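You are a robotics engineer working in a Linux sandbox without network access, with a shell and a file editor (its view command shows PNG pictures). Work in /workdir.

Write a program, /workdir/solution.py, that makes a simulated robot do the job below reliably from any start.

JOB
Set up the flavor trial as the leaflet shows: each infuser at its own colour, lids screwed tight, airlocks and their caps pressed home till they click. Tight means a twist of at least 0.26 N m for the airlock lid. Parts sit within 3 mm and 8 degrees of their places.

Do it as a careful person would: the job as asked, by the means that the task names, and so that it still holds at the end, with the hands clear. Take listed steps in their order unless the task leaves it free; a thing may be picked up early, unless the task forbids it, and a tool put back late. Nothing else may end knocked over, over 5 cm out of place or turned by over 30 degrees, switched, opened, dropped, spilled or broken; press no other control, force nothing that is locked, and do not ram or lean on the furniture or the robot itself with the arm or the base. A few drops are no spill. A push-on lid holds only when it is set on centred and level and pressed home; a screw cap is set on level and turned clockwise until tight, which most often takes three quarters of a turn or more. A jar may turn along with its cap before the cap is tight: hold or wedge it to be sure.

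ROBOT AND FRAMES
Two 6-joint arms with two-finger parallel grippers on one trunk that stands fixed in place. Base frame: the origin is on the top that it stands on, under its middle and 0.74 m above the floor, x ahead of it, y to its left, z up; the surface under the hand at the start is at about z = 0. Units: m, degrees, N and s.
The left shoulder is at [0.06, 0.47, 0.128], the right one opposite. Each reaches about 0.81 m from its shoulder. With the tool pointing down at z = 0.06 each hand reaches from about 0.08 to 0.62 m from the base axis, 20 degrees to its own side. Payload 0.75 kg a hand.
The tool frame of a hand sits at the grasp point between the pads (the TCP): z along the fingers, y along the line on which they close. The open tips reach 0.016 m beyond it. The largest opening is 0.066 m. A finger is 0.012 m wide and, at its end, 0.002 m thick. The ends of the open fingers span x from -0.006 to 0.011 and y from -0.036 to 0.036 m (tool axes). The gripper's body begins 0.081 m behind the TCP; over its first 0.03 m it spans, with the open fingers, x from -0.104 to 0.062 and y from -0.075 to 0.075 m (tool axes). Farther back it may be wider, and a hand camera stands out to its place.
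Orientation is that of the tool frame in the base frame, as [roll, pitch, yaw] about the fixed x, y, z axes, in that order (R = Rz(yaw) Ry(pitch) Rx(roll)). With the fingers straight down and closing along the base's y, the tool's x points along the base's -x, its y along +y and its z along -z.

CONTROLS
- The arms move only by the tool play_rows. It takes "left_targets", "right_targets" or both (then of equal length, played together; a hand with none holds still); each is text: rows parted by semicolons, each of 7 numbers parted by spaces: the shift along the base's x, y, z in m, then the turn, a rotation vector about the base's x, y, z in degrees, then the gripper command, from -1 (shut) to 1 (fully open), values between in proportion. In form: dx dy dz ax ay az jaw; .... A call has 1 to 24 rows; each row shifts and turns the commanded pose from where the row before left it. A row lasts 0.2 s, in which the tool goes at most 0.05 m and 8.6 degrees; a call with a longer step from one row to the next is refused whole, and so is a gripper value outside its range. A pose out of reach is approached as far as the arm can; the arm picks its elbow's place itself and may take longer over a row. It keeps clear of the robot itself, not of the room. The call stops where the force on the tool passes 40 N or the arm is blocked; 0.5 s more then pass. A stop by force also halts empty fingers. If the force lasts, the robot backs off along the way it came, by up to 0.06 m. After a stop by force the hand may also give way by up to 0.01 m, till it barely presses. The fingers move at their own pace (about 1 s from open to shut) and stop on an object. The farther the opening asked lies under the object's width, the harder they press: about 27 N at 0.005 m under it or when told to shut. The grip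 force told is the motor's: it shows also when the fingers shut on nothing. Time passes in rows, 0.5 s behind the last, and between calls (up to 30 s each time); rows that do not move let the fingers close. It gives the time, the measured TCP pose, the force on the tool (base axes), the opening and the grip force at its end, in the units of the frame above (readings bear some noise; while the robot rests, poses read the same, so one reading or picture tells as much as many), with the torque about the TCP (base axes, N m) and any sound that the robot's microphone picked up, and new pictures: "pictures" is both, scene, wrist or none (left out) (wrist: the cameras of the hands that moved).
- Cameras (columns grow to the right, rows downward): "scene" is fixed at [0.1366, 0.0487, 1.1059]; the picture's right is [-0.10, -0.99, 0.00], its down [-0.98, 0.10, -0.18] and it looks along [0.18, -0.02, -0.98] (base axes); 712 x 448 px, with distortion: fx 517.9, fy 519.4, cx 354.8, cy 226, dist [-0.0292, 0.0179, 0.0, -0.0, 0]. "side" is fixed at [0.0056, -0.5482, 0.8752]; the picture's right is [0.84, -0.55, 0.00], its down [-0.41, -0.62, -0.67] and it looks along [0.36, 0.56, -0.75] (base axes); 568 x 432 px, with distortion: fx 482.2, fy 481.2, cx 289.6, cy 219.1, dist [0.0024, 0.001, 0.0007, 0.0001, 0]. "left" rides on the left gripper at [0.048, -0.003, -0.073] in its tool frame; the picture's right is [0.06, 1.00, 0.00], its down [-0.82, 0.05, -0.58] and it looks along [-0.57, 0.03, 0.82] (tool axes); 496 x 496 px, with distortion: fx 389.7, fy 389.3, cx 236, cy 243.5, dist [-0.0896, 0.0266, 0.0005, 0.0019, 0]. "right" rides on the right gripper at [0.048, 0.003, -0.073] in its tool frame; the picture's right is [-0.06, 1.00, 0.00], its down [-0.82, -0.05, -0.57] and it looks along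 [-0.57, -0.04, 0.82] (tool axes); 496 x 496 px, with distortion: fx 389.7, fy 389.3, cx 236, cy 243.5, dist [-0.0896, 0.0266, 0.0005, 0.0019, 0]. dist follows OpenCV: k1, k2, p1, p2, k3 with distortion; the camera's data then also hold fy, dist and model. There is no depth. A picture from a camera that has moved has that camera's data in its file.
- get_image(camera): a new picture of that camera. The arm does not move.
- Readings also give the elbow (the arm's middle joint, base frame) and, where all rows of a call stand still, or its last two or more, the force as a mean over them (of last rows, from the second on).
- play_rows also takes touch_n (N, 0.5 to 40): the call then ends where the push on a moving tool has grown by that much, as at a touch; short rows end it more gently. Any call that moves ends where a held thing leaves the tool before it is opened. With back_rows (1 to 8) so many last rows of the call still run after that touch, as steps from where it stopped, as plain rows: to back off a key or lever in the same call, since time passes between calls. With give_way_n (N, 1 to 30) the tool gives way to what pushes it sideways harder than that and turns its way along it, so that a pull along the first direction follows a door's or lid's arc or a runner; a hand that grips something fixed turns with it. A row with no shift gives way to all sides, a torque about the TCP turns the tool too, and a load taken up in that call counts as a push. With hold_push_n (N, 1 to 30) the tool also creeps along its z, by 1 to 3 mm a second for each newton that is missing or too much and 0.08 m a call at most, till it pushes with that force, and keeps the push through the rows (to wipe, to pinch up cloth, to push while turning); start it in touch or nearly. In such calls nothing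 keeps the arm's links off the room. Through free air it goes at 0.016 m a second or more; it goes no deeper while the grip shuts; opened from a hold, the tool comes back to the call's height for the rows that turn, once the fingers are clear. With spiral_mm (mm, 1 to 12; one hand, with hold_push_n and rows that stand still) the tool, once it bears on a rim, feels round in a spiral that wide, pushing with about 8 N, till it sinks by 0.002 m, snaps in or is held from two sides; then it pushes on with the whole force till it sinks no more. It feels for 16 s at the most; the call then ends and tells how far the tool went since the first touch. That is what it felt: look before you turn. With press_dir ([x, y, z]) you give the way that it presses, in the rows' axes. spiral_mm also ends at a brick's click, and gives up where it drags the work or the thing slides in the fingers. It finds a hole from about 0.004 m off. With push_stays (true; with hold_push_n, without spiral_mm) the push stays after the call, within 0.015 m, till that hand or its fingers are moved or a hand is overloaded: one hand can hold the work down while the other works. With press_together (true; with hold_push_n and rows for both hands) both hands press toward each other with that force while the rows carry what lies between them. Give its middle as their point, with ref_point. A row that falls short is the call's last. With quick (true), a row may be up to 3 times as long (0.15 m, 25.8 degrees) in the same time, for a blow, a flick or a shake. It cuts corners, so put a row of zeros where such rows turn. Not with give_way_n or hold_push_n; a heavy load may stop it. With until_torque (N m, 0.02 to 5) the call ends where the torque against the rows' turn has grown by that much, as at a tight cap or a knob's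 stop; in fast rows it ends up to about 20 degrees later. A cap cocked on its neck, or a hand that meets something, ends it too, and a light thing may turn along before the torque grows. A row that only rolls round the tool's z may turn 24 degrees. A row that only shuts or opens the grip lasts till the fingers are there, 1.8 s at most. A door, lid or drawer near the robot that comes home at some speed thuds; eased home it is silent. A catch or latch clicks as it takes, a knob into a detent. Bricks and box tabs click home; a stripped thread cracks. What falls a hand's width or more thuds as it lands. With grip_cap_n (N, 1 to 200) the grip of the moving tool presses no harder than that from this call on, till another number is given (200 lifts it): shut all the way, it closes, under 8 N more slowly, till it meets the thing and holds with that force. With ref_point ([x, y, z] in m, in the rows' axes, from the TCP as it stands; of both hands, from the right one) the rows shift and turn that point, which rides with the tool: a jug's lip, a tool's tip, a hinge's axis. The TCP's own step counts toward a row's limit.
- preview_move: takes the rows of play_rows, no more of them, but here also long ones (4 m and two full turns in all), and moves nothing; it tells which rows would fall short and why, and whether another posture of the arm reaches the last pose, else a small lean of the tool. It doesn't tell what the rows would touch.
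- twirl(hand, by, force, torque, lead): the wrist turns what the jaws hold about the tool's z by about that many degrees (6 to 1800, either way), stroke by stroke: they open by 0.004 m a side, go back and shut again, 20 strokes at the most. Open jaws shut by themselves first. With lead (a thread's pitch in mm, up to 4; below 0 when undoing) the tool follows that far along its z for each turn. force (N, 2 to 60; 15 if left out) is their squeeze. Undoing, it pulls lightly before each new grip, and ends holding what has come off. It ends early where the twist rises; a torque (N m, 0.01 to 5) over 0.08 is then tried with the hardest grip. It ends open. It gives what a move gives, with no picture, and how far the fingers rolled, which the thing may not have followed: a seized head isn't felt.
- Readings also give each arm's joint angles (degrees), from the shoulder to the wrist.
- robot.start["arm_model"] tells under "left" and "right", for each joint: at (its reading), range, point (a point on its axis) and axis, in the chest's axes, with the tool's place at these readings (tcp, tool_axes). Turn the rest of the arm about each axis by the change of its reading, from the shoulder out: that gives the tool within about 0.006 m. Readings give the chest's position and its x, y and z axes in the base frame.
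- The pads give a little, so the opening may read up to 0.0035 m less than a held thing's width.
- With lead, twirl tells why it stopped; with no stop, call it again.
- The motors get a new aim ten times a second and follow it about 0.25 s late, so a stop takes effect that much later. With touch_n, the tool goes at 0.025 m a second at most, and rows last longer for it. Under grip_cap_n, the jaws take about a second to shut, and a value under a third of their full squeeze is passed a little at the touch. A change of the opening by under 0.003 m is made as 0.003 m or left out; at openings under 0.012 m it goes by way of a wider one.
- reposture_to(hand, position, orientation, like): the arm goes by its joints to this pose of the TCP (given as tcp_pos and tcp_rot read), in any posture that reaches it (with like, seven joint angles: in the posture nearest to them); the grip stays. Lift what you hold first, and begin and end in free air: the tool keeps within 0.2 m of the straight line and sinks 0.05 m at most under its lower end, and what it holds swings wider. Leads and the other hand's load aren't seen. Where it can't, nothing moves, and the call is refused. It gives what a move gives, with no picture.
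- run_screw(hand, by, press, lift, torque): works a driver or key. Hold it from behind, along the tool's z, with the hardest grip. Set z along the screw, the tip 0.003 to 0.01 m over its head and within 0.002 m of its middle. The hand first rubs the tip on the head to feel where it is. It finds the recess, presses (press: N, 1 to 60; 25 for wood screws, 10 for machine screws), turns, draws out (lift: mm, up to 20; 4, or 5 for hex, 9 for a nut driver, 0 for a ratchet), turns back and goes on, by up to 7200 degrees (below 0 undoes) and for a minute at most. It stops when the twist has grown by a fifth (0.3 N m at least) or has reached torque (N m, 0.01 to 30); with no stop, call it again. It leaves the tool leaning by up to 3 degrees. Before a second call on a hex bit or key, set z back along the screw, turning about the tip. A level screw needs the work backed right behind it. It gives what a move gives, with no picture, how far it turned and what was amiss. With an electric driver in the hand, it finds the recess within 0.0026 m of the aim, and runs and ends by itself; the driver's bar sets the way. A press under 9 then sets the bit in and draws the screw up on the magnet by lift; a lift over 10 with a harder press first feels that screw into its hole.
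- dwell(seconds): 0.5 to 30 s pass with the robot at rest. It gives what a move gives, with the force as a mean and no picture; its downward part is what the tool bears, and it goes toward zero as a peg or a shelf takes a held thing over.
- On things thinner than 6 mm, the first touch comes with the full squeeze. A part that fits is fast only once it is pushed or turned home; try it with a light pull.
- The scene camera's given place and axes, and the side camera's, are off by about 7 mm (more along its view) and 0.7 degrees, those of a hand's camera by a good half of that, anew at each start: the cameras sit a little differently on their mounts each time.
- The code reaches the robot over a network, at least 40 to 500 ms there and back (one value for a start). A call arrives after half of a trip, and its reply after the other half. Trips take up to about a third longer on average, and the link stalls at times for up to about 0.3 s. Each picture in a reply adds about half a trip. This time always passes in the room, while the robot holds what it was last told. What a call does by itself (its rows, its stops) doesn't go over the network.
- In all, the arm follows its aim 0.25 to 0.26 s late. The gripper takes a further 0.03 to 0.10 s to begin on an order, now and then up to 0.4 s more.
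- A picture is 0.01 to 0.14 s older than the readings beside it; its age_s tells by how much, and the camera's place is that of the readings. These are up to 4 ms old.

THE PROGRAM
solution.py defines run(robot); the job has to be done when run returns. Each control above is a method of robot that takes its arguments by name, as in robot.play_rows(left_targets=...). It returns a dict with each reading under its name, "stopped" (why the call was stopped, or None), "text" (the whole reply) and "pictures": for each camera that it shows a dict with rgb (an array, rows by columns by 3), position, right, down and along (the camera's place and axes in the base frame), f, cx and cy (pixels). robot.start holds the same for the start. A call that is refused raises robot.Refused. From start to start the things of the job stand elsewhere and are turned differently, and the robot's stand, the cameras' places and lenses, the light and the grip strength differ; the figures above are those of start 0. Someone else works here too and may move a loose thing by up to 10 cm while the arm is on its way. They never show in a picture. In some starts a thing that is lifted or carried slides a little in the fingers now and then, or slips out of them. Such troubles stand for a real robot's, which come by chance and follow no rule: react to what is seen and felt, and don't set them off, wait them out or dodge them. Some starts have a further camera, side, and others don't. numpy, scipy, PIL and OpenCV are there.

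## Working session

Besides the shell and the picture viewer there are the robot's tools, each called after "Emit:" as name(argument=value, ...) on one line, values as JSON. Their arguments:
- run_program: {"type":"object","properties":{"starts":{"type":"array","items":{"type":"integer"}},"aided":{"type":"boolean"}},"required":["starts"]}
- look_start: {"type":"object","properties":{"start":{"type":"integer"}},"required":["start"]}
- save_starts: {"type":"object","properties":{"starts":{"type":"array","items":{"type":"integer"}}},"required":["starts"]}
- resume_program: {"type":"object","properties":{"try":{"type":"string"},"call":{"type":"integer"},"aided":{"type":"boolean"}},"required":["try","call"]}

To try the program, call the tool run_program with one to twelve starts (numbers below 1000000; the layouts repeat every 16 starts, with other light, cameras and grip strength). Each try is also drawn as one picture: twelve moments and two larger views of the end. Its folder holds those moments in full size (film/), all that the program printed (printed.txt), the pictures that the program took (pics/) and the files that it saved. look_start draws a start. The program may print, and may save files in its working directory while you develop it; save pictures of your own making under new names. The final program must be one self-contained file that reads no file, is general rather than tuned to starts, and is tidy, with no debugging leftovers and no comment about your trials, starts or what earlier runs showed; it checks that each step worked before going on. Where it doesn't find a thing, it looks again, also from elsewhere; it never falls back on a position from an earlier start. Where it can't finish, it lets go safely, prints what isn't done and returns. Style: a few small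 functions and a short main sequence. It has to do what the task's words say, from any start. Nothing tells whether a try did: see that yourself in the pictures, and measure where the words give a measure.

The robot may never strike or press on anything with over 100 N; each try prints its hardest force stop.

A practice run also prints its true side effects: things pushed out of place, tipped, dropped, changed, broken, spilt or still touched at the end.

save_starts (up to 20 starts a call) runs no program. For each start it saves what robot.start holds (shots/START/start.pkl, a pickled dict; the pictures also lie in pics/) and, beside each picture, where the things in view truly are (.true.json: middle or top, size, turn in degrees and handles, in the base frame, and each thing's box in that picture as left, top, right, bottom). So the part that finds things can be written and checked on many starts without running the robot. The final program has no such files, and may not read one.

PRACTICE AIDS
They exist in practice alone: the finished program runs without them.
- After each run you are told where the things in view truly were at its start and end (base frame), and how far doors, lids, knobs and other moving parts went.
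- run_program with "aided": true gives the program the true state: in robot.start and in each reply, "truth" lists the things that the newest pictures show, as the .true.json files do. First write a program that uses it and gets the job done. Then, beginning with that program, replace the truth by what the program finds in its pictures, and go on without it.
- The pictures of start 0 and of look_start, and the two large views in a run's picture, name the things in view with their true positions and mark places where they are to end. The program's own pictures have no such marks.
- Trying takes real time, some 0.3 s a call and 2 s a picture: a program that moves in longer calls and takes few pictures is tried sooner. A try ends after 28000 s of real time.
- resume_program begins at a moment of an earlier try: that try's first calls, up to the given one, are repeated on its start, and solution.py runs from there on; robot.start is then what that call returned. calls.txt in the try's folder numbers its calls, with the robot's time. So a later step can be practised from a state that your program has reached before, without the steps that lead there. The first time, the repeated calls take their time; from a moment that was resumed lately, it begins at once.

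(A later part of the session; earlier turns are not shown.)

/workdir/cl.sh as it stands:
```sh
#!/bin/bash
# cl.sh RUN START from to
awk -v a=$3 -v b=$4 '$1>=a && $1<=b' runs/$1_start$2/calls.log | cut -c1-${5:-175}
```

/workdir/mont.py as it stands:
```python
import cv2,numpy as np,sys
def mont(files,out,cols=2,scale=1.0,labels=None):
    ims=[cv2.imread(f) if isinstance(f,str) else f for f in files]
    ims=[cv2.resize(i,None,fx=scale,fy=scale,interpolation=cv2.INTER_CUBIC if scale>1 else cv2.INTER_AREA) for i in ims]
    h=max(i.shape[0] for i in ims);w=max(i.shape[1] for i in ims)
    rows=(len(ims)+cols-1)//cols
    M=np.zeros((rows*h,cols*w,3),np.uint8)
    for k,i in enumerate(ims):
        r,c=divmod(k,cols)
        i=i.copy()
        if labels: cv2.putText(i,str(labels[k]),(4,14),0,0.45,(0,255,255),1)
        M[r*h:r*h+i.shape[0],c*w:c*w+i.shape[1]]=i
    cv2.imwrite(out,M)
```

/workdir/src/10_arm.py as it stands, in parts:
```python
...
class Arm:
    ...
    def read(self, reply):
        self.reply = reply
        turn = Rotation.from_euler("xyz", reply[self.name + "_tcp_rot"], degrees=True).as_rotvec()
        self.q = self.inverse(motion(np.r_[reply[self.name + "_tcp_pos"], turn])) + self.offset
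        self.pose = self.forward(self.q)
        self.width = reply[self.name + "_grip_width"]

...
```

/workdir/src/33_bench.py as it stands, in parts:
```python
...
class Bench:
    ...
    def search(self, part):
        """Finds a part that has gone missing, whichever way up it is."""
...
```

Emit:
run_program(starts=[328,248,188,39], aided=true)

```text
start 328: the program ran to its end; ended at 1424 s after 777 calls; force stops 0; side effects: none; picture: runs/070_start328/film.png
truly, at the start (base frame, m): jar holder middle [0.32, 0.016, 0.017], turned -91.0 degrees; trial jar middle [0.36, 0.405, 0.048], turned -80.0 degrees; ginger infuser middle [0.504, 0.379, 0.024], turned -116.0 degrees; airlock bell middle [0.115, -0.104, 0.019], turned 174.0 degrees; trial jar middle [0.596, 0.24, 0.048], turned -110.0 degrees; berry infuser middle [0.269, 0.269, 0.024], turned 80.0 degrees; airlock bell middle [0.465, -0.158, 0.019], turned 108.0 degrees; trial jar middle [0.113, 0.28, 0.048], turned -108.0 degrees; mint infuser middle [0.391, 0.295, 0.024], turned 65.0 degrees; airlock bell middle [0.518, 0.095, 0.019], turned 99.0 degrees; stick thermometer middle [0.45, -0.062, 0.067], turned -77.0 degrees; airlock lid middle [0.201, -0.196, 0.011], turned -3.0 degrees; airlock body middle [0.511, 0.162, 0.018], turned 24.0 degrees; airlock cap middle [0.1, 0.064, 0.006], turned 164.0 degrees; airlock lid middle [0.286, -0.258, 0.011], turned -90.0 degrees; airlock body middle [0.48, 0.221, 0.018], turned 66.0 degrees
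truly, at the end (base frame, m): jar holder middle [0.369, -0.052, 0.017], turned -91.0 degrees; trial jar middle [0.377, 0.065, 0.056], turned 180.0 degrees; ginger infuser middle [0.377, 0.065, 0.083], turned 149.0 degrees; airlock bell middle [0.129, -0.081, 0.019], turned -175.0 degrees; trial jar middle [0.252, 0.031, 0.026], turned 90.0 degrees; berry infuser middle [0.374, -0.029, 0.083], turned -28.0 degrees; airlock bell middle [0.465, -0.158, 0.019], turned 108.0 degrees; trial jar middle [0.374, -0.029, 0.056], turned 146.0 degrees; mint infuser middle [0.206, 0.032, 0.024], turned 90.0 degrees; airlock bell middle [0.518, 0.095, 0.019], turned 99.0 degrees; stick thermometer middle [0.454, -0.062, 0.067], turned -84.0 degrees; airlock lid middle [0.374, -0.029, 0.103], turned 65.0 degrees; airlock body middle [0.511, 0.162, 0.018], turned 24.0 degrees; airlock cap middle [0.1, 0.064, 0.006], turned 164.0 degrees; airlock lid middle [0.377, 0.065, 0.103], turned 177.0 degrees; airlock body middle [0.48, 0.221, 0.018], turned 66.0 degrees
Trying again: the lid did not stay in its place
Trying again: the lid's place is not seen
Trying again: the lid's place is not seen
Trying again: the lid's place is not seen
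Trying again: the lid's place is not seen
Trying again: the lid is not where it was
Trying again: the lid is not seen in the fingers
Trying again: the lid is not where it was
Trying again: the lid's place is not seen
Trying again: the lid's place is not seen
Trying again: the lid's place is not seen
Not done: lid, airlock cap, airlock cap, airlock cap, airlock body, airlock body, airlock body, airlock bell, airlock bell, airlock bell, thermometer

start 248: the program ran to its end; ended at 1460 s after 976 calls; force stops 0; side effects: none; picture: runs/070_start248/film.png
truly, at the start (base frame, m): jar holder middle [0.32, 0.016, 0.017], turned -91.0 degrees; trial jar middle [0.36, 0.405, 0.048], turned -80.0 degrees; ginger infuser middle [0.504, 0.378, 0.024], turned -116.0 degrees; airlock bell middle [0.115, -0.104, 0.019], turned 174.0 degrees; trial jar middle [0.596, 0.239, 0.048], turned -110.0 degrees; berry infuser middle [0.269, 0.269, 0.024], turned 80.0 degrees; airlock bell middle [0.465, -0.159, 0.019], turned 108.0 degrees; trial jar middle [0.113, 0.28, 0.048], turned -108.0 degrees; mint infuser middle [0.391, 0.295, 0.024], turned 65.0 degrees; airlock bell middle [0.518, 0.095, 0.019], turned 99.0 degrees; stick thermometer middle [0.45, -0.062, 0.067], turned -77.0 degrees; airlock lid middle [0.201, -0.196, 0.011], turned -3.0 degrees; airlock body middle [0.511, 0.162, 0.018], turned 24.0 degrees; airlock cap middle [0.1, 0.064, 0.006], turned 164.0 degrees; airlock lid middle [0.286, -0.258, 0.011], turned -90.0 degrees; airlock body middle [0.48, 0.221, 0.018], turned 66.0 degrees
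truly, at the end (base frame, m): jar holder middle [0.318, 0.014, 0.017], turned -91.0 degrees; trial jar middle [0.325, 0.132, 0.056], turned 174.0 degrees; ginger infuser middle [0.325, 0.133, 0.083], turned 139.0 degrees; airlock bell middle [0.321, 0.038, 0.154], turned 173.0 degrees; trial jar middle [0.32, -0.058, 0.056], turned 123.0 degrees; berry infuser middle [0.323, 0.037, 0.083], turned -18.0 degrees; airlock bell middle [0.321, -0.056, 0.154], turned -51.0 degrees; trial jar middle [0.323, 0.037, 0.056], turned 148.0 degrees; airlock bell middle [0.324, 0.132, 0.154], turned 105.0 degrees; stick thermometer middle [0.319, -0.125, 0.072], turned -56.0 degrees; airlock lid middle [0.325, 0.132, 0.103], turned 66.0 degrees; airlock body middle [0.32, -0.058, 0.136], turned 132.0 degrees; airlock cap middle [0.323, 0.037, 0.173], turned -86.0 degrees; airlock lid middle [0.323, 0.037, 0.103], turned -19.0 degrees; airlock body middle [0.325, 0.132, 0.136], turned 78.0 degrees; airlock cap middle [0.325, 0.132, 0.173], turned -35.0 degrees
The flavor trial is set up.

start 188: the program ran to its end; ended at 1872 s after 1164 calls; force stops 0; side effects: none; picture: runs/070_start188/film.png
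truly, at the start (base frame, m): jar holder middle [0.291, -0.011, 0.017], turned -90.0 degrees; trial jar middle [0.111, 0.317, 0.048], turned 90.0 degrees; ginger infuser middle [0.371, 0.258, 0.024], turned -18.0 degrees; airlock bell middle [0.192, -0.193, 0.019], turned -38.0 degrees; trial jar middle [0.098, 0.193, 0.048], turned -2.0 degrees; berry infuser middle [0.234, 0.373, 0.024], turned -11.0 degrees; airlock bell middle [0.09, -0.271, 0.019], turned -167.0 degrees; trial jar middle [0.185, 0.224, 0.048], turned -102.0 degrees; mint infuser middle [0.386, 0.388, 0.024], turned -152.0 degrees; airlock bell middle [0.201, -0.367, 0.019], turned -73.0 degrees; stick thermometer middle [0.389, -0.045, 0.067], turned -91.0 degrees; airlock lid middle [0.055, -0.134, 0.011], turned 95.0 degrees; airlock body middle [0.476, 0.134, 0.018], turned -13.0 degrees; airlock cap middle [0.105, 0.006, 0.006], turned 6.0 degrees; airlock lid middle [0.31, -0.263, 0.011], turned -109.0 degrees; airlock body middle [0.475, 0.248, 0.018], turned -124.0 degrees
truly, at the end (base frame, m): jar holder middle [0.29, -0.01, 0.017], turned -90.0 degrees; trial jar middle [0.293, 0.108, 0.056], turned -5.0 degrees; ginger infuser middle [0.293, 0.107, 0.082], turned -114.0 degrees; airlock bell middle [0.293, 0.106, 0.154], turned 63.0 degrees; trial jar middle [0.295, -0.082, 0.056], turned 121.0 degrees; berry infuser middle [0.293, 0.013, 0.083], turned -27.0 degrees; airlock bell middle [0.292, 0.013, 0.154], turned 22.0 degrees; trial jar middle [0.294, 0.012, 0.056], turned 172.0 degrees; mint infuser middle [0.295, -0.082, 0.083], turned -151.0 degrees; airlock bell middle [0.297, -0.083, 0.154], turned 29.0 degrees; stick thermometer middle [0.294, -0.149, 0.072],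 turned -172.0 degrees; airlock lid middle [0.293, 0.108, 0.103], turned 171.0 degrees; airlock body middle [0.294, 0.012, 0.136], turned -179.0 degrees; airlock cap middle [0.294, 0.012, 0.173], turned 126.0 degrees; airlock lid middle [0.295, -0.082, 0.103], turned -20.0 degrees; airlock body middle [0.293, 0.108, 0.136], turned 5.0 degrees
Trying again: the lid is not where it was
Trying again: the lid is not where it was
Trying again: the airlock body is not where it was
The flavor trial is set up.

start 39: the program ran to its end; ended at 1792 s after 1128 calls; force stops 0; side effects: none; picture: runs/070_start39/film.png
truly, at the start (base frame, m): jar holder middle [0.335, 0.007, 0.017], turned -90.0 degrees; trial jar middle [0.076, 0.213, 0.048], turned -156.0 degrees; ginger infuser middle [0.483, 0.378, 0.024], turned 29.0 degrees; airlock bell middle [0.465, -0.34, 0.019], turned -33.0 degrees; trial jar middle [0.227, 0.419, 0.048], turned 15.0 degrees; berry infuser middle [0.138, 0.306, 0.024], turned -101.0 degrees; airlock bell middle [0.412, -0.284, 0.019], turned -67.0 degrees; trial jar middle [0.48, 0.156, 0.048], turned -66.0 degrees; mint infuser middle [0.268, 0.33, 0.024], turned 93.0 degrees; airlock bell middle [0.154, -0.116, 0.019], turned -102.0 degrees; stick thermometer middle [0.473, -0.107, 0.067], turned -89.0 degrees; airlock lid middle [0.204, -0.222, 0.011], turned -111.0 degrees; airlock body middle [0.418, -0.029, 0.026], turned 25.0 degrees; airlock cap middle [0.238, 0.262, 0.006], turned 163.0 degrees; airlock lid middle [0.34, -0.24, 0.011], turned 48.0 degrees; airlock body middle [0.368, 0.278, 0.018], turned -144.0 degrees
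truly, at the end (base frame, m): jar holder middle [0.334, 0.005, 0.017], turned -90.0 degrees; trial jar middle [0.337, 0.028, 0.056], turned 117.0 degrees; ginger infuser middle [0.338, 0.123, 0.083], turned -87.0 degrees; airlock bell middle [0.336, -0.065, 0.154], turned -35.0 degrees; trial jar middle [0.337, 0.123, 0.056], turned -93.0 degrees; berry infuser middle [0.337, 0.027, 0.082], turned -100.0 degrees; airlock bell middle [0.335, 0.029, 0.154], turned 114.0 degrees; trial jar middle [0.337, -0.067, 0.056], turned 178.0 degrees; mint infuser middle [0.337, -0.066, 0.082], turned 130.0 degrees; airlock bell middle [0.335, 0.124, 0.154], turned -100.0 degrees; stick thermometer middle [0.337, -0.134, 0.072], turned -57.0 degrees; airlock lid middle [0.337, 0.028, 0.103], turned -59.0 degrees; airlock body middle [0.337, -0.067, 0.136], turned -29.0 degrees; airlock cap middle [0.337, 0.123, 0.173], turned 164.0 degrees; airlock lid middle [0.337, -0.067, 0.103], turned 133.0 degrees; airlock body middle [0.337, 0.028, 0.136], turned 97.0 degrees
Trying again: the jar is not where it was
The flavor trial is set up.
```

```bash
cd /workdir && grep -n -E "===|MISHAP|pick_up|screw_down|HEARD|STOPPED" runs/070_start328/dev.txt | cut -c1-190 | sed -n 1,90p
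```

```text
110:[102] === advance jar t 226
111:[102] pick_up jar left slot 1 tilt 0 head 40 open 66 cost 1.5 turn True at [118.  278.   47.8]
115:[117] pick_up -> jar left slot 1 tilt 0 head 40 open 66 cost 0.6 turn True at [116.6 281.1  50.8] F [-0.1  2.6  1.2] Mz -0.07 w 52.5 g 19 grasp off [1.8 0.  3.6]
124:[139] === advance jar t 297
125:[139] pick_up jar left slot 0 tilt 0 head 40 open 66 cost 0.3 turn True at [364.  402.   47.8]
129:[147] pick_up -> jar left slot 0 tilt 0 head 40 open 66 cost 0.2 turn True at [366.  405.3  49.2] F [1.3 0.5 3. ] Mz -0.04 w 52.5 g 19 grasp off [1.8 0.  2.7]
138:[169] === advance jar t 336
139:[169] pick_up jar left slot 2 tilt 12 head -20 open 66 cost 2.4 turn True at [598.  236.   47.8]
143:[179] pick_up -> jar left slot 2 tilt 12 head -20 open 66 cost 1.7 turn True at [599.5 237.5  45.7] F [ 2.6 -2.7  3.8] Mz 0.02 w 52.5 g 20 grasp off [0.7 0.  2.7]
152:[200] === advance infuser t 378
153:[200] pick_up infuser left slot 1 tilt 12 head -60 open 64 cost 0.6 turn True at [274.  268.   23.5]
158:[209] pick_up -> infuser left slot 1 tilt 12 head -60 open 64 cost 0.5 turn True at [272.3 269.1  25.4] F [ 1.1 -1.3  1.6] Mz 0.00 w 42.9 g 19 grasp off [ 1.1  0.  -1. ]
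166:[230] === advance infuser t 419
167:[230] pick_up infuser left slot 0 tilt 12 head -60 open 64 cost 0.6 turn True at [508.8 377.5  23.4]
172:[239] pick_up -> infuser left slot 0 tilt 12 head -60 open 64 cost 0.6 turn True at [508.5 377.4  22.6] F [-0.6  1.   3.8] Mz -0.06 w 44.6 g 20 grasp off [ 2.9  0.  -1.3]
180:[260] === advance infuser t 457
181:[260] pick_up infuser left slot 2 tilt -24 head -30 open 64 cost 2.8 turn True at [396.  294.   23.5]
186:[271] pick_up -> infuser left slot 2 tilt -24 head -30 open 64 cost 2.0 turn True at [396.  293.3  23.8] F [-2.7  1.5  0.6] Mz -0.09 w 44.6 g 20 grasp off [ 1.6  0.  -1.6]
194:[294] === advance lid t 501
195:[294] pick_up lid right slot 2 tilt 0 head -50 open 66 cost 1.2 turn True at [ 380. -264.   11.]
200:[305] pick_up -> lid right slot 2 tilt 0 head -50 open 66 cost 0.5 turn True at [ 379.  -267.6    9.4] F [ 0.8 -1.6  3.6] Mz 0.11 w 54.5 g 18 grasp off [3.  0.  7.2]
209:[324] !!! MISHAP the lid did not stay in its place
210:[324] === recover
215:[330] === advance lid t 559
227:[335] pick_up lid right slot 2 tilt 0 head 60 open 66 cost 0.1 turn True at [ 286. -258.   11.]
232:[346] pick_up -> lid right slot 2 tilt 0 head 60 open 66 cost 0.1 turn True at [ 285.1 -258.7   10.3] F [ 2.6 -0.1  5. ] Mz 0.08 w 54.8 g 18 grasp off [1.6 0.  6.4]
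236:[349] !!! MISHAP the lid's place is not seen
237:[349] === recover
244:[362] === advance lid t 617
245:[362] pick_up lid right slot 1 tilt 12 head 60 open 66 cost 2.2 turn True at [ 200.5 -196.4   11.6]
252:[373] pick_up -> lid right slot 1 tilt 12 head 60 open 66 cost 0.7 turn True at [ 199.5 -194.6   12.2] F [0.9 0.1 3.5] Mz 0.05 w 55.8 g 18 grasp off [0.9 0.  6.6]
261:[391] === advance lid t 660
262:[391] screw_down lid slot 1
291:[456] === advance lid t 772
292:[456] pick_up lid right slot 2 tilt 0 head -40 open 66 cost 1.2 turn True at [ 400. -220.   11.]
297:[470] pick_up -> lid right slot 2 tilt 0 head -40 open 66 cost 0.4 turn True at [ 400.6 -221.2    9.2] F [0.9 1.  6.8] Mz 0.04 w 54.5 g 19 grasp off [1.3 0.  5.5]
301:[473] !!! MISHAP the lid's place is not seen
302:[473] === recover
309:[487] === advance lid t 832
310:[487] pick_up lid left slot 0 tilt 0 head -150 open 66 cost 1.5 turn True at [220.  -0.  11.]
317:[496] pick_up -> lid left slot 0 tilt 0 head -150 open 66 cost 0.3 turn True at [222.1   1.   12.6] F [-2.2  5.9  2.5] Mz -0.01 w 55.4 g 18 grasp off [3.3 0.  5. ]
326:[515] === advance lid t 873
327:[515] screw_down lid slot 0
355:[571] === advance lid t 970
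356:[571] pick_up lid right slot 2 tilt -42 head 65 open 66 cost 2.5 turn True at [ 248.4 -123.8   61. ]
361:[585] pick_up -> lid right slot 2 tilt -42 head 66 open 66 cost 1.9 turn True at [ 245.3 -123.2   60.3] F [-0.1 -7.9  1.8] Mz 0.09 w 54.8 g 19 grasp off [4.4 0.  8.2]
366:[589] !!! MISHAP the lid's place is not seen
367:[589] === recover
374:[603] === advance lid t 1040
375:[603] pick_up lid right slot 2 tilt -42 head 150 open 66 cost 2.1 turn True at [ 180.  -160.    28.2]
380:[612] pick_up -> lid right slot 2 tilt -42 head 149 open 66 cost 1.4 turn True at [ 182.2 -159.2   27.6] F [3.5 0.9 5.4] Mz 0.16 w 55.8 g 18 grasp off [4.  0.  8.2]
384:[615] !!! MISHAP the lid's place is not seen
385:[615] === recover
393:[628] === advance lid t 1095
394:[628] pick_up lid left slot 2 tilt -42 head 49 open 66 cost 2.0 turn True at [160.  180.   28.2]
398:[632] !!! MISHAP the lid is not where it was
399:[632] === recover
404:[638] === advance lid t 1120
411:[643] pick_up lid left slot 2 tilt -42 head -92 open 66 cost 2.2 turn True at [158.8 185.6  30.1]
416:[652] pick_up -> lid left slot 2 tilt -42 head -91 open 66 cost 1.5 turn True at [160.7 185.9  29.1] F [ 5.7 -0.9  3.9] Mz -0.12 w 55.4 g 17 grasp off [1.4 0.  7.1]
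419:[656] !!! MISHAP the lid is not seen in the fingers
420:[656] === recover
428:[670] === advance lid t 1188
429:[670] pick_up lid left slot 2 tilt -42 head 171 open 66 cost 2.0 turn True at [100.  160.   28.2]
433:[674] !!! MISHAP the lid is not where it was
434:[674] === recover
439:[680] === advance lid t 1213
444:[685] pick_up lid right slot 2 tilt -24 head -70 open 66 cost 3.0 turn True at [ 79.6 175.7  15.1]
449:[700] pick_up -> lid right slot 2 tilt -24 head -70 open 66 cost 1.9 turn True at [ 78.2 173.4  13.6] F [ -1.6 -11.7   1.3] Mz 0.00 w 55.4 g 20 grasp off [3.2 0.  7.8]
453:[703] !!! MISHAP the lid's place is not seen
454:[703] === recover
461:[719] === advance lid t 1292
462:[719] pick_up lid right slot 2 tilt -24 head -60 open 66 cost 3.0 turn True at [100. 160.  11.]
467:[728] pick_up -> lid right slot 2 tilt -24 head -60 open 66 cost 2.1 turn True at [100.8 161.1  13.3] F [ -3.1 -19.9   0.5] Mz 0.02 w 54.8 g 18 grasp off [0.9 0.  8.1]
471:[732] !!! MISHAP the lid's place is not seen
472:[732] === recover
479:[748] === advance lid t 1356
480:[748] pick_up lid right slot 2 tilt -24 head -60 open 66 cost 3.0 turn True at [100. 160.  11.]
485:[760] pick_up -> lid right slot 2 tilt -24 head -60 open 66 cost 2.2 turn True at [ 99.2 161.3  13.2] F [ -1.  -15.4   0.3] Mz 0.02 w 55.8 g 18 grasp off [1.9 0.  8.6]
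489:[764] !!! MISHAP the lid's place is not seen
490:[764] === recover
```

View /workdir/runs/070_start328/film.png

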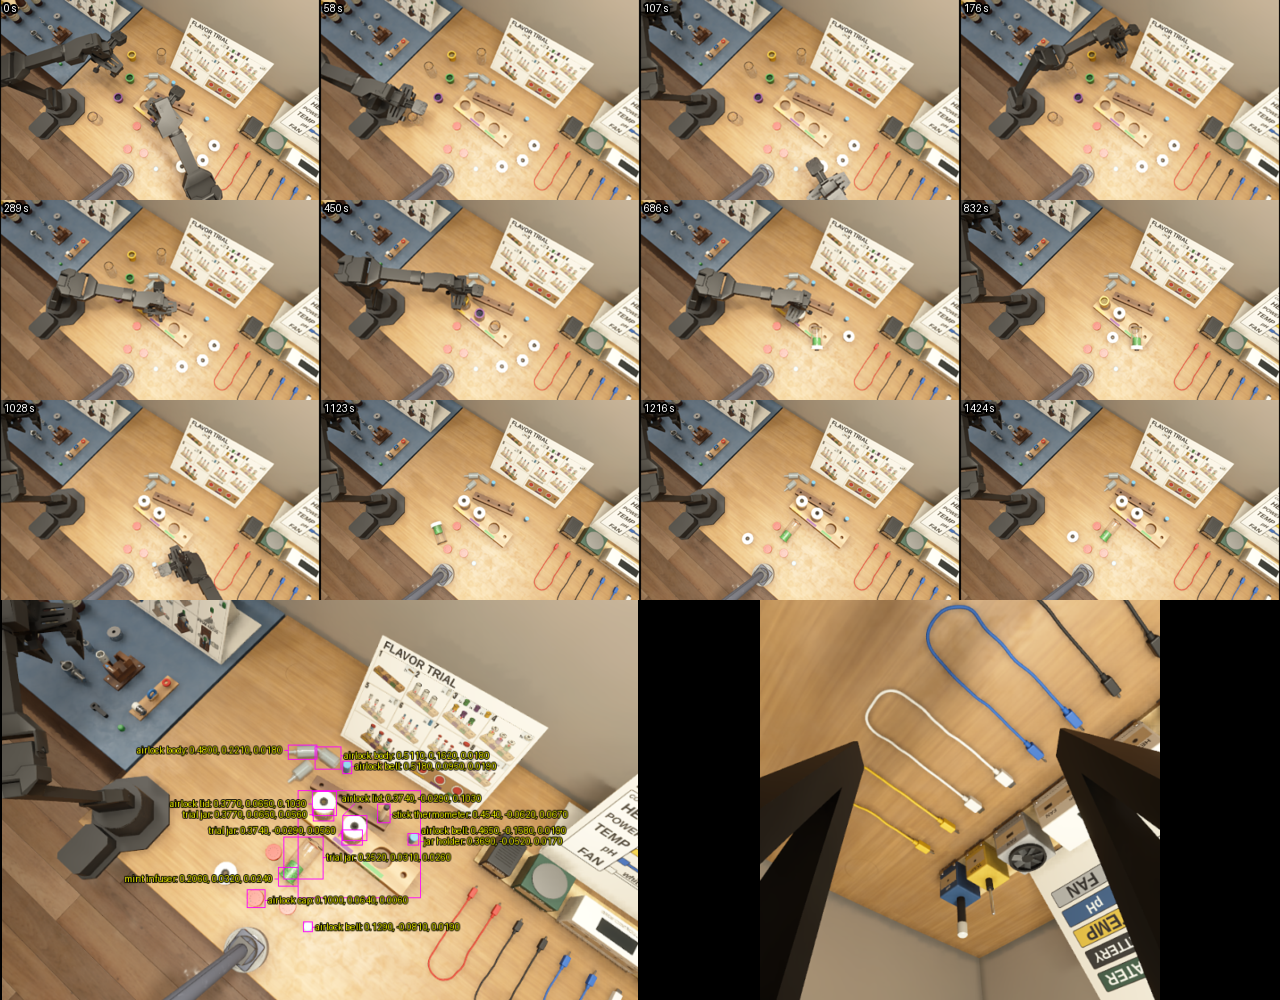

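```bash
cd /workdir && sed -n 196,232p runs/070_start328/dev.txt | cut -c1-260; ./cl.sh 070 328 305 330 230; ls runs/070_start328/ov | grep jpg | awk -F. '$1>300 && $1<350' | tr '\n' ' '; sed -n 60,109p runs/070_start328/dev.txt | cut -c1-150
```

```text
[300]   fit examine lid 0.74/1.00 moved [-1.2 -3.8 -0.8] tilt 0.1
[303]   fit examine lid 0.68/1.00 moved [ 0.2  0.2 -0.8] tilt 0.2
[303]   fit examine lid 0.41/1.00 moved [-0.   0.  -4.8] tilt 179.8
[304] reach_in -> [-0.2  0.6 -0.7] F [2.1 1.2 3.6] Mz -0.06 w 66.0 g 0
[305] pick_up -> lid right slot 2 tilt 0 head -50 open 66 cost 0.5 turn True at [ 379.  -267.6    9.4] F [ 0.8 -1.6  3.6] Mz 0.11 w 54.5 g 18 grasp off [3.  0.  7.2]
[308]   fit see_held lid 0.61/0.90 moved [ 0.5 -0.3  0.3] tilt 0.7
[308]   fit see_place holder 0.72/0.11 moved [-0.9 -2.3 -1.8] tilt 0.0 | err [ 0.8 -2.7 -1.8] tilt 0
[308]   fit see_place infuser 0.72/0.82 moved [-0.1 -1.3 -0.2] tilt 1.0 | err [ 0.  -3.3 -2. ] tilt 0
[317] lower -> None s(-0.0,1.1,0.1) s(-0.6,0.9,-0.6) s(0.6,0.1,0.6) 108(0.2,0.8,1.9|4) 104(-0.6,0.0,1.5|4) 101(-0.1,0.7,2.1|5) 97(-0.6,0.2,2.4|4) 94(-0.7,0.2,5.6|11)
[318]   fit see_held lid 0.64/0.90 moved [ 0.2  0.1 -0.1] tilt 0.7
[322]   fit come_off_lid lid 0.62/0.95 moved [2.  2.  0.4] tilt 0.6
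[324]   fit check_seat lid 0.13/1.00 moved [-0.1  7.7 -6.2] tilt 3.9
[324]   fit check_seat lid 0.23/1.00 moved [-11.6   1.2 -12. ] tilt 14.1
[324] !!! MISHAP the lid did not stay in its place
[324] === recover
[330]   fit check_holder holder 0.48/0.44 moved [ 0.8  1.5 -0.4] tilt 0.0 | err [ 1.6 -0.2 -0.4] tilt 0
[330]   fit check_holder holder 0.48/0.44 moved [ 0.8  1.5 -0.4] tilt 0.0 | err [ 1.6 -0.1 -0.4] tilt 0
[330] spot -> holder 0.24 [320.  16.]
[330]   fit check_holder holder 0.45/1.00 moved [ 0.5 -1.4 -0.8] tilt 0.0 | err [ 1.5 -0.4 -0.8] tilt 0
[330] === advance lid t 559
[331] spot -> lid 0.37 [672. 184.]
[331] spot -> lid 0.78 [ 251.1 -128.5] fallen
[335]   fit inspect lid 0.34/1.00 moved [ 0.2  0.5 -1. ] tilt 83.1
[335]   fit <genexpr> lid 0.68/1.00 moved [-10.9  -3.4  17.8] tilt 90.0
[335]   fit <genexpr> lid 0.69/1.00 moved [-10.9  -3.4  17.8] tilt 90.0
[335]   fit <genexpr> lid 0.69/1.00 moved [-10.8  -3.4  17.8] tilt 90.0
[335]   fit <genexpr> lid 0.69/1.00 moved [-10.9  -3.4  19.6] tilt 90.1
[335]   fit <genexpr> lid 0.69/1.00 moved [-10.9  -3.4  19.6] tilt 90.1
[335]   fit <genexpr> lid 0.52/1.00 moved [-6.9 -0.5 20. ] tilt 90.1
[335]   fit inspect lid 0.69/1.00 moved [-0.1 -0.1  0.2] tilt 90.1
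[335]   fit refine lid 0.83/0.64 moved [-1.5 -2.4  0.6] tilt 0.0 | err [-0.5 -0.4  0.6] tilt 0
[335] pick_up lid right slot 2 tilt 0 head 60 open 66 cost 0.1 turn True at [ 286. -258.   11.]
[338]   fit examine lid 0.75/1.00 moved [-0.9 -1.4  0. ] tilt 0.0 | err [-0.9 -1.4  0. ] tilt 0
[344]   fit examine lid 0.72/1.00 moved [ 0.   0.6 -0.7] tilt 0.1 | err [-0.9 -0.7 -0.7] tilt 0
[344]   fit examine lid 0.46/1.00 moved [-0.  -0.  -4.8] tilt 180.0 | err [-0.9 -0.8 -5.5] tilt 0
[345] reach_in -> [0.7 0.5 0.4] F [0.9 0.7 3.9] Mz 0.04 w 66.0 g 0
[346] pick_up -> lid right slot 2 tilt 0 head 60 open 66 cost 0.1 turn True at [ 285.1 -258.7   10.3] F [ 2.6 -0.1  5. ] Mz 0.08 w 54.8 g 18 grasp off [1.6 0.  6.4]
305 r grip<pick_up [ 381.2 -264.1   19.2] F [ 0.8 -1.6  3.6] w 54.5
306 r travel<put_in [266.9  22.4 160.2] F [ -6.9 -16.2  -5. ] w 54.5
307 r travel<put_in [273.3  19.8 141. ] F [ 8.5 18.9  2.1] w 54.5 hol[319, 16, 17]/0/-91
309 r line_up<lower [319.9 -60.8 138.3] F [ 7.4 12.6  1.1] w 54.5 inf[322, -57, 83]/0/170 jar[322, -57, 56]/0/-149
310 r settle<line_up [319.6 -56.5 131.3] F [-3.3 -6.9 -0.5] w 54.5 inf[322, -57, 83]/0/170 jar[322, -57, 56]/0/-149
311 r settle<line_up [319.  -56.7 130.5] F [3.2 4.9 2.9] w 54.5 inf[322, -57, 83]/0/170 jar[322, -57, 56]/0/-149
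312 r settle<line_up [320.2 -57.5 131.7] F [ 0.5 -0.5  0.9] w 54.5 inf[322, -57, 83]/0/170 jar[322, -57, 56]/0/-149
313 r lower<feel_in [319.8 -56.8 129.6] F [1.6 2.8 3.7] w 54.5 inf[322, -57, 83]/0/170 jar[322, -57, 56]/0/-149
314 r lower<feel_in [319.1 -57.5 125.6] F [3.3 3.8 4. ] w 54.5 inf[322, -57, 83]/0/170 jar[322, -57, 56]/0/-149
315 r lower<feel_in [319.6 -56.8 122.8] F [3.8 3.3 5. ] w 54.5 inf[322, -57, 83]/0/170 jar[322, -57, 56]/0/-149
316 r lower<feel_in [319.1 -57.3 119.5] F [2.8 2.7 3.5] w 54.5 inf[321, -57, 83]/0/171 jar[321, -57, 56]/0/-149
317 r lower<feel_in [319.1 -57.3 119.3] F [ 5.6  7.1 11.1] w 54.5 inf[321, -57, 83]/0/171 jar[321, -57, 56]/0/-149
319 r relax<let_go [319.1 -57.5 119.5] F [ 3.5  2.7 -2. ] w 54.5 inf[321, -57, 83]/0/171 jar[321, -57, 56]/0/-149
320 r grip<let_go [318.  -58.9 119.5] F [ 2.4  2.3 -0.5] w 66.0 inf[321, -57, 83]/0/171 jar[321, -57, 56]/0/-149
321 r come_off_lid<let_go [318.1 -58.8 116. ] F [5.1 6.5 1.8] w 66.0 inf[321, -57, 83]/0/171 jar[321, -57, 56]/0/-149
323 r let_go<put_in [315.3 -62.6 172.1] F [-0.2 -0.9 -4.5] w 66.0 jar[291, -92, 60]/90/131
325 r relax<free_hands [314.4 -63.2 170.7] F [ 9.  11.6  3. ] w 66.0 jar[291, -92, 60]/90/127
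326 r free_hands<persist [312.7 -66.5 194. ] F [-1.3 -1.3 -4.9] w 66.0 jar[291, -92, 60]/90/127
327 r park<overview [ 351.3 -578.   348.7] F [ 8.5 -3.1  7.5] w 66.0
328 r park<overview [ 245.6 -648.5  340. ] F [ 5.1 -4.1  6.4] w 66.0
329 r anchor<park [ 244.2 -647.4  337.6] F [ 4.1 -5.6  5.8] w 66.0
0303.jpg 0308.jpg 0318.jpg 0322.jpg 0324.jpg 0330.jpg 0335.jpg 0338.jpg 0344.jpg 0349.jpg [60]   fit find_thermometer thermometer 0.39/1.00 moved [ 0.9 -0.8 -0.3] tilt 0.2 | err [ 1.2 -1.5  0. ] tilt 0
[60]   fit find_thermometer thermometer 0.07/1.00 moved [-1.2  2.9 -0.2] tilt 0.4
[63]   fit inspect bell 0.18/1.00 moved [-1.6 -0.4 -1. ] tilt 89.7
[66]   fit inspect body 0.43/1.00 moved [ 0.2  0.1 -0.2] tilt 91.8 | err [ 2.3 -2.7 -1.8] tilt 90
[66]   fit refine body 0.50/0.67 moved [-3.3  0.7  0.1] tilt 94.1
[66]   fit refine body 0.53/0.86 moved [-1.2  0.4  0.6] tilt 91.2 | err [ 2.8 -2.6  0.1] tilt 90
[66]   fit refine bell 0.78/0.87 moved [-4.5 -0.4 -0.9] tilt 0.1 | err [ 1.5 -1.4 -1.2] tilt 0
[69]   fit <genexpr> body 0.62/0.89 moved [0.1 0.6 0.7] tilt 91.9 | err [ 2.9 -2.   0.2] tilt 90
[69]   fit <genexpr> body 0.61/0.89 moved [0.1 0.5 0.6] tilt 91.6 | err [ 2.9 -2.1  0.1] tilt 90
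[69]   fit <genexpr> body 0.53/0.69 moved [ 15.8 -18.1   1. ] tilt 88.0 | err [ 18.6 -20.7   0.5] tilt 90
[69]   fit <genexpr> body 0.61/0.89 moved [0.  0.7 0.8] tilt 91.7 | err [ 2.8 -2.   0.3] tilt 90
[69]   fit <genexpr> body 0.47/0.85 moved [-1.8  2.5 -2.5] tilt 56.4 | err [ 1.  -0.2  4.2] tilt 90
[69]   fit inspect body 0.59/1.00 moved [ 0.1  0.  -0.5] tilt 92.6 | err [ 2.9 -2.  -0.3] tilt 90
[69]   fit refine body 0.50/1.00 moved [-1.3  0.3 -1.8] tilt 92.2
[69]   fit refine body 0.56/0.61 moved [0.7 0.9 1. ] tilt 91.6 | err [ 3.  -1.8 -0.9] tilt 90
[72]   fit <genexpr> body 0.52/1.00 moved [-1.1  0.6 -0.8] tilt 91.9
[72]   fit <genexpr> body 0.52/1.00 moved [-1.1  0.6 -0.8] tilt 91.9
[72]   fit inspect body 0.53/1.00 moved [ 0.1 -0.1 -0.4] tilt 92.0
[72]   fit refine rack 0.73/0.46 moved [0.6 0.4 0.2] tilt 0.0
[72]   fit refine body 0.59/1.00 moved [ 0.5 -0.6 -0.2] tilt 92.3 | err [ 3.4 -2.5 -0.5] tilt 90
[72]   fit refine body 0.39/1.00 moved [ 1.  -1.   0.1] tilt 91.1 | err [ 4.  -2.8 -0.8] tilt 90
[75]   fit <genexpr> infuser 0.73/1.00 moved [ 0.8  1.4 -0.1] tilt 0.1 | err [ 4.8 -1.6 -0.6] tilt 0
[75]   fit inspect infuser 0.73/1.00 moved [-0.  0. -0.] tilt 0.2 | err [ 4.8 -1.5 -0.6] tilt 0
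[78] spot -> airlock bell 0.43 [708. 230.]
[78] spot -> airlock bell 0.30 [672.9 174.4] fallen
[81]   fit inspect bell 0.35/1.00 moved [-0.2  0.3 -0.4] tilt 82.5
[81]   fit <genexpr> bell 0.50/1.00 moved [-24.2 -18.2  -7.6] tilt 122.5
[81]   fit <genexpr> bell 0.48/0.98 moved [-24.5 -19.5  -9.7] tilt 122.7
[81]   fit <genexpr> bell 0.47/1.00 moved [ 12.5 -13.6  20.3] tilt 144.5
[81]   fit <genexpr> bell 0.47/1.00 moved [ 9.  -1.9 22.9] tilt 145.1
[81]   fit <genexpr> bell 0.48/1.00 moved [ 8.1 -1.7 23.5] tilt 144.9
[81]   fit inspect bell 0.28/1.00 moved [-0.1 -0.  -0. ] tilt 122.3
[84]   fit inspect bell 0.13/1.00 moved [2.5 0.8 1.4] tilt 89.8
[84]   fit <genexpr> bell 0.50/1.00 moved [-11.3 -20.4  -2.6] tilt 67.7
[84]   fit <genexpr> bell 0.49/1.00 moved [-11.3 -19.9  -1.2] tilt 67.7
[84]   fit <genexpr> bell 0.53/1.00 moved [ 14.1 -24.1  24.6] tilt 104.6
[84]   fit <genexpr> bell 0.49/0.95 moved [ 4.4 24.1 -3.4] tilt 112.7
[84]   fit <genexpr> bell 0.49/1.00 moved [ 2.3  2.4 20. ] tilt 140.6
[84]   fit <genexpr> bell 0.53/1.00 moved [  1.8 -27.7  21.5] tilt 139.9
[84]   fit <genexpr> bell 0.52/1.00 moved [ 7.3  4.1 15.5] tilt 139.7
[84]   fit <genexpr> bell 0.51/1.00 moved [ 8.   3.7 15. ] tilt 140.0
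[84]   fit inspect bell 0.52/1.00 moved [-0.1 -0.  -0.2] tilt 104.4
[84] spot -> airlock bell 0.30 [ 440. -480.]
[84] spot -> airlock bell 0.18 [ 421.4 -490. ] fallen
[89]   fit inspect bell 0.29/1.00 moved [-0.4  0.  -0.1] tilt 89.1
[95] spot -> airlock bell 0.90 [ 116. -122.]
[95] spot -> airlock bell 0.79 [ 114.  -148.6] fallen
[102]   fit <genexpr> bell 0.80/1.00 moved [-1.9 20.2 -0.4] tilt 0.1 | err [-0.9  2.2 -0.7] tilt 0
[102]   fit <genexpr> bell 0.56/1.00 moved [-1.9 20.2 -0.4] tilt 179.9 | err [-0.9  2.2 -0.7] tilt 0
[102]   fit inspect bell 0.81/1.00 moved [ 0.   0.3 -0.5] tilt 0.2 | err [-0.8  2.5 -1.1] tilt 0
```

```bash
cd /workdir && python3 mo.py 070 328:308,328:318,328:322,328:324 4 0.8; ls -t v | head -2; grep -h "come_off_lid" runs/0[5-7]*/dev.txt | wc -l; cat mo.py
```

```text
a.png
k2a.txt
1330
import sys,glob,cv2,pickle
from mont import mont
# mo.py RUN start:n,start:n [cols] [scale] [raw]
ims=[];ns=sys.argv[2].split(',')
for x in ns:
    s,n=x.split(':'); d=glob.glob(f'runs/{sys.argv[1]}_start{s}')[0]
    if len(sys.argv)>5: im=cv2.imdecode(pickle.load(open(f'{d}/ov/{int(n):04d}.pic','rb'))['rgb'],1)[...,::-1]; ims.append((im[::-1,::-1] if im.shape[0]==im.shape[1] else im).copy())
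    else: ims.append(cv2.imread(f'{d}/ov/{int(n):04d}.jpg'))
mont(ims,'v/a.png',cols=int(sys.argv[3]) if len(sys.argv)>3 else 3,scale=float(sys.argv[4]) if len(sys.argv)>4 else 1,labels=ns)
```

View /workdir/v/a.png

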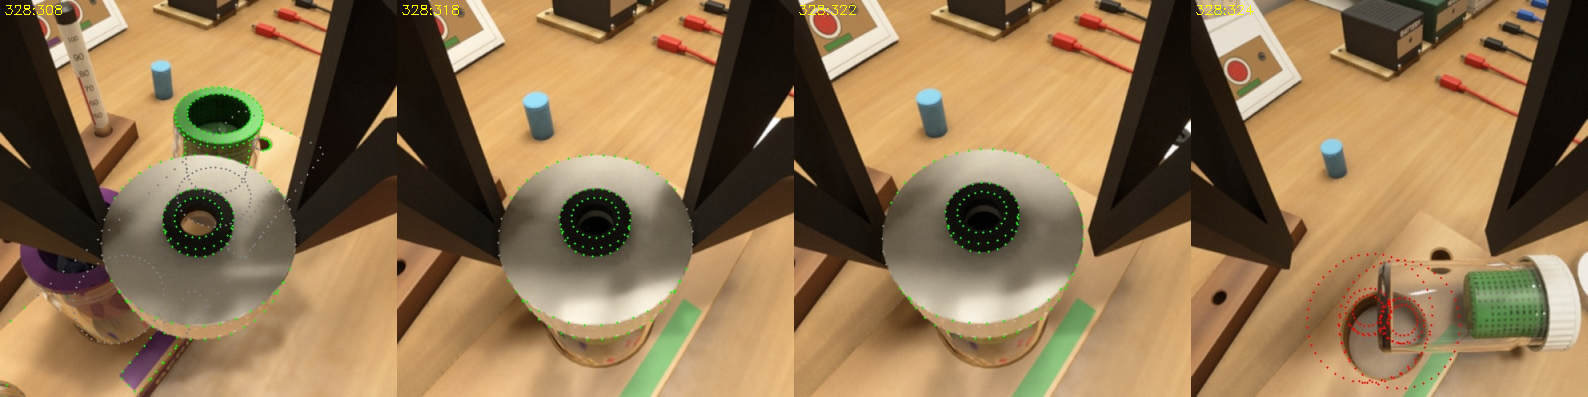

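```bash
cd /workdir && cat > dev/g10.py <<'E'
import glob,re,numpy as np
rows=[]
for d in sorted(glob.glob('/workdir/runs/0[4-7]*_start*')):
    try: T=open(d+'/dev.txt').read().splitlines(); C={int(l.split()[0]):l for l in open(d+'/calls.log')}
    except: continue
    for i,l in enumerate(T):
        m=re.match(r'\[(\d+)\]\s+fit come_off_lid lid ([\d.]+)/[\d.]+ moved \[(.*?)\]',l)
        if not m: continue
        n=int(m[1]); mv=np.array(m[3].split(),float)
        again='come_off_lid' in T[i+1]; nxt=' '.join(T[i+1:i+5]); prev=' '.join(T[i-3:i])
        first='come_off_lid' not in T[i-1]
        def P(k):
            return np.array(re.search(r'\[(.*?)\]',C[k])[1].split(),float) if k in C else np.full(3,np.nan)
        drift=(P(n+1)-P(n-1))[:2] if not again else np.full(2,np.nan)
        rows.append((d.split('/')[-1],n,np.hypot(*mv[:2]),mv,first,again,'did not stay' in nxt,'see_held' in prev and first,drift))
print(len(rows))
a=np.array([r[2] for r in rows if r[4]]); print('first',np.percentile(a,[50,75,90,95,99,100]).round(1),[(a>t).sum() for t in (1.5,2,2.5,3,3.3,4)])
a=np.array([r[2] for r in rows if r[7]]); print('after setting on',len(a),np.percentile(a,[50,75,90,95,99,100]).round(1))
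for r in rows:
    if r[6] or r[5] or not r[4] or r[2]>2.6: print(r[0],r[1],'%.1f'%r[2],r[3],'first' if r[4] else '','again' if r[5] else '','LOST' if r[6] else '','set' if r[7] else '',r[8].round(1))
D=np.array([r[8] for r in rows if np.isfinite(r[8]).all()]); print('drift',np.percentile(np.hypot(*D.T),[50,75,90,99]).round(1))
into=np.array([r[2]-r[8]@r[3][:2]/max(r[2],.1) for r in rows if np.isfinite(r[8]).all()]); print('closing',np.percentile(into,[50,75,90,95,99,100]).round(1),(into>4.8).sum())
E
python3 dev/g10.py | cut -c1-120 | tail -70; grep -l "lid did not stay" runs/0[5-7]*/printed.txt
```

```text
060_start245 362 3.1 [ 1.5 -2.7 -1.5] first    [ 0.  -0.1]
060_start246 408 2.9 [2.9 0.1 4.7] first   set [-2.1 -1.9]
060_start246 517 2.8 [-2.2 -1.7 -8. ] first   set [-17.3 -26.2]
060_start247 643 2.7 [1.5 2.2 6.1] first   set [-18.8 -28.5]
060_start247 666 2.8 [-0.4  2.8  0.4] first    [-0.3 -1.1]
060_start247 708 4.2 [1.5 3.9 0.9] first    [ 0.5 -0.6]
060_start249 376 3.5 [ 1.8 -3.   3.6] first    [0. 1.]
060_start249 397 3.2 [2.6 1.8 1.1] first    [ 0.4 -0.8]
060_start249 500 6.5 [ 0.7 -6.5  0.6] first    [0.3 1.2]
060_start249 520 4.4 [-0.5 -4.4  1.9] first again   [nan nan]
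060_start249 522 3.3 [ 0.5 -3.3  4.1]     [ 0.1 -0.1]
060_start249 551 3.5 [ 0.1 -3.5  0.4] first   set [ -4.2 -23.5]
060_start249 612 3.7 [2.1 3.  0.3] first    [ 0.6 -0.5]
060_start250 375 3.5 [1.1 3.3 5. ] first    [-0.3  0.2]
060_start250 395 3.3 [-1.2 -3.1 -2.2] first    [-0.3  1.5]
060_start305 487 3.5 [ 3.1 -1.7 -0.2] first    [-1.4 -1.1]
061_start256 378 2.8 [-0.4 -2.8  1.1] first    [-1.1  1.5]
061_start256 570 2.6 [ 2.5  0.8 -2.1] first    [-1.6 -1.6]
061_start256 591 4.9 [4.5 2.  0.9] first    [-0.6  0.5]
061_start257 596 3.6 [-0.3 -3.6  3.5] first   set [ -3.7 -23.2]
061_start260 324 3.5 [-2.4 -2.6 -3.3] first   set [-13.8  -6.4]
061_start260 649 6.3 [4.1 4.8 2.1] first    [0.1 0. ]
061_start261 353 3.1 [-1.3 -2.8 -1.8] first    [ 0.3 -0.1]
061_start261 382 3.1 [ 0.4 -3.1 -3.1] first   set [-9.2 -7.9]
061_start261 407 3.3 [ 3.  -1.3  7.9] first    [-1.2 -0.5]
061_start262 362 2.7 [-0.9  2.5 -4.9] first    [0.1 0. ]
061_start263 434 2.6 [2.6 0.1 1.1] first    [-0.8 -0.7]
061_start263 627 3.1 [ 2.4  1.9 -1.4] first   set [ 0.  -0.8]
061_start263 664 3.3 [ 2.8 -1.7  3.3] first    [-1.4  0.4]
061_start264 282 3.1 [2.8 1.4 2.9] first   set [-0.9 -1.5]
061_start264 322 3.1 [1.1 2.9 4.5] first    [-0.6 -1.8]
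061_start264 339 2.7 [2.2 1.5 3. ] first    [-1.  -2.5]
061_start267 507 2.8 [ 1.2  2.5 -0.8] first   set [ 6.6 20.3]
061_start268 520 3.1 [ 1.3 -2.8  0. ] first    [-0.3  1.5]
061_start269 366 4.9 [-1.2 -4.7 -1.3] first    [-0.1  0.1]
061_start269 401 2.8 [-0.9 -2.7  1.5] first    [-0.4  1.3]
061_start269 537 4.9 [4.8 1.1 8.4] first    [ 0.3 -0.8]
061_start269 615 3.2 [ 2.9 -1.4  0. ] first    [-0.5 -0.1]
061_start269 633 3.6 [ 3.6 -0.4  3.1] first    [ 1.3 -1.4]
061_start271 476 3.4 [-1.  -3.2 -0.2] first    [-1.   1.4]
061_start271 493 3.8 [-2.3 -3.  -2.4] first    [-0.4  0.3]
062_start273 509 4.7 [ 1.8 -4.3  1.6] first again   [nan nan]
062_start273 511 3.8 [ 3.  -2.4  5.1]     [ 0.5 -0.2]
062_start274 438 3.2 [-0.6 -3.1 -1.2] first    [-0.5 -0.3]
062_start274 627 3.0 [-2.8  1.2  3.1] first    [ 0.5 -0.9]
062_start275 534 4.2 [ 0.8  4.1 -0.3] first    [-1.4 -1.8]
062_start276 341 2.7 [2.6 0.6 1.8] first    [-0.7  0.8]
062_start276 538 6.7 [5.  4.5 2.4] first    [-0.2 -0.7]
062_start277 547 2.7 [-0.3 -2.7  0.2] first    [-0.2 -1.8]
062_start278 319 3.0 [ 2.7 -1.4  4.3] first    [-1.1  0.3]
062_start278 393 2.8 [ 1.9 -2.   0.1] first   set [0.4 0.6]
062_start278 454 4.5 [ 1.8 -4.1  3.4] first again   [nan nan]
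062_start278 456 3.9 [ 3.1 -2.4  7.8]     [ 0.2 -0.9]
062_start278 535 3.1 [-2.5  1.8  2.2] first    [ 0.  -0.7]
062_start279 412 2.7 [-0.1  2.7  0.9] first    [-0.7  0.6]
062_start279 463 4.5 [4.5 0.2 2.2] first   set [-0.2  1.2]
062_start280 465 4.9 [-1.5 -4.7  2.9] first    [0.4 0.3]
062_start280 550 2.8 [ 0.6 -2.7  2.6] first    [1.3 0.9]
062_start281 417 6.2 [ 5.   3.6 -4.6] first    [ 0.8 -0.8]
062_start281 532 2.8 [ 2.7 -0.6  4. ] first   set [ -8.1 -20. ]
062_start282 406 3.4 [ 2.3 -2.5  2.6] first   set [ -4.8 -22.2]
062_start282 476 3.1 [ 3.1  0.  -1.7] first    [-0.5 -0.5]
070_start188 492 3.7 [-0.9 -3.6 -0.7] first    [1.4 2.6]
070_start188 594 3.0 [ 2.7 -1.2  0.9] first    [-1.7  2.9]
070_start248 419 2.9 [ 1.3  2.6 -1.1] first    [-1.1 -0.7]
070_start328 322 2.8 [2.  2.  0.4] first  LOST set [-2.8 -3.8]
070_start39 518 3.5 [ 0.5 -3.5 -0. ] first    [-0.1  0.5]
070_start39 562 2.6 [2.2 1.4 2.1] first   set [-7.2 -9.2]
drift [ 1.3  2.3 14.  33.9]
closing [ 1.8  3.1  4.9  7.6 23.6 41.1] 192
runs/060_start240/printed.txt
runs/070_start328/printed.txt
```

```bash
cd /workdir; grep -E "^ *(319|320|321|322|323|324)\b" runs/070_start328/calls.txt | cut -c1-420; cp solution.py dev/sol_070.py; cat > solution.py <<'E'
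import numpy as np
def run(robot):
    def show(r,tag):
        T=[(t['name'].split()[-1],[round(v*1000) for v in t['centre']],t['tilt']) for t in r.get('truth',[]) if abs(t['centre'][0]-.32)<.06 and abs(t['centre'][1]+.06)<.05]
        print(tag,np.round(np.array(r['right_tcp_pos'])*1000,1),r['right_tcp_rot'],r['right_ft_force'],T)
    show(robot.start,'start')
    import re
    rows=[l for l in open('/workdir/runs/070_start328/calls.txt') if re.match(r' *323\b',l)][0]
    print(rows[:400])
E
sed -n 1,3p runs/070_start328/calls.txt | cut -c1-300; ls runs/070_start328
```

```text
319 544.7 s play_rows
320 545.8 s play_rows
321 546.7 s play_rows
322 546.9 s get_image
323 548.3 s play_rows
324 548.5 s get_image
1 5.1 s play_rows
2 6.0 s reposture_to
3 11.5 s play_rows
calls.log
calls.txt
dev.txt
film
film.png
fits.pkl
ov
pics
printed.txt
solution.py
st
```

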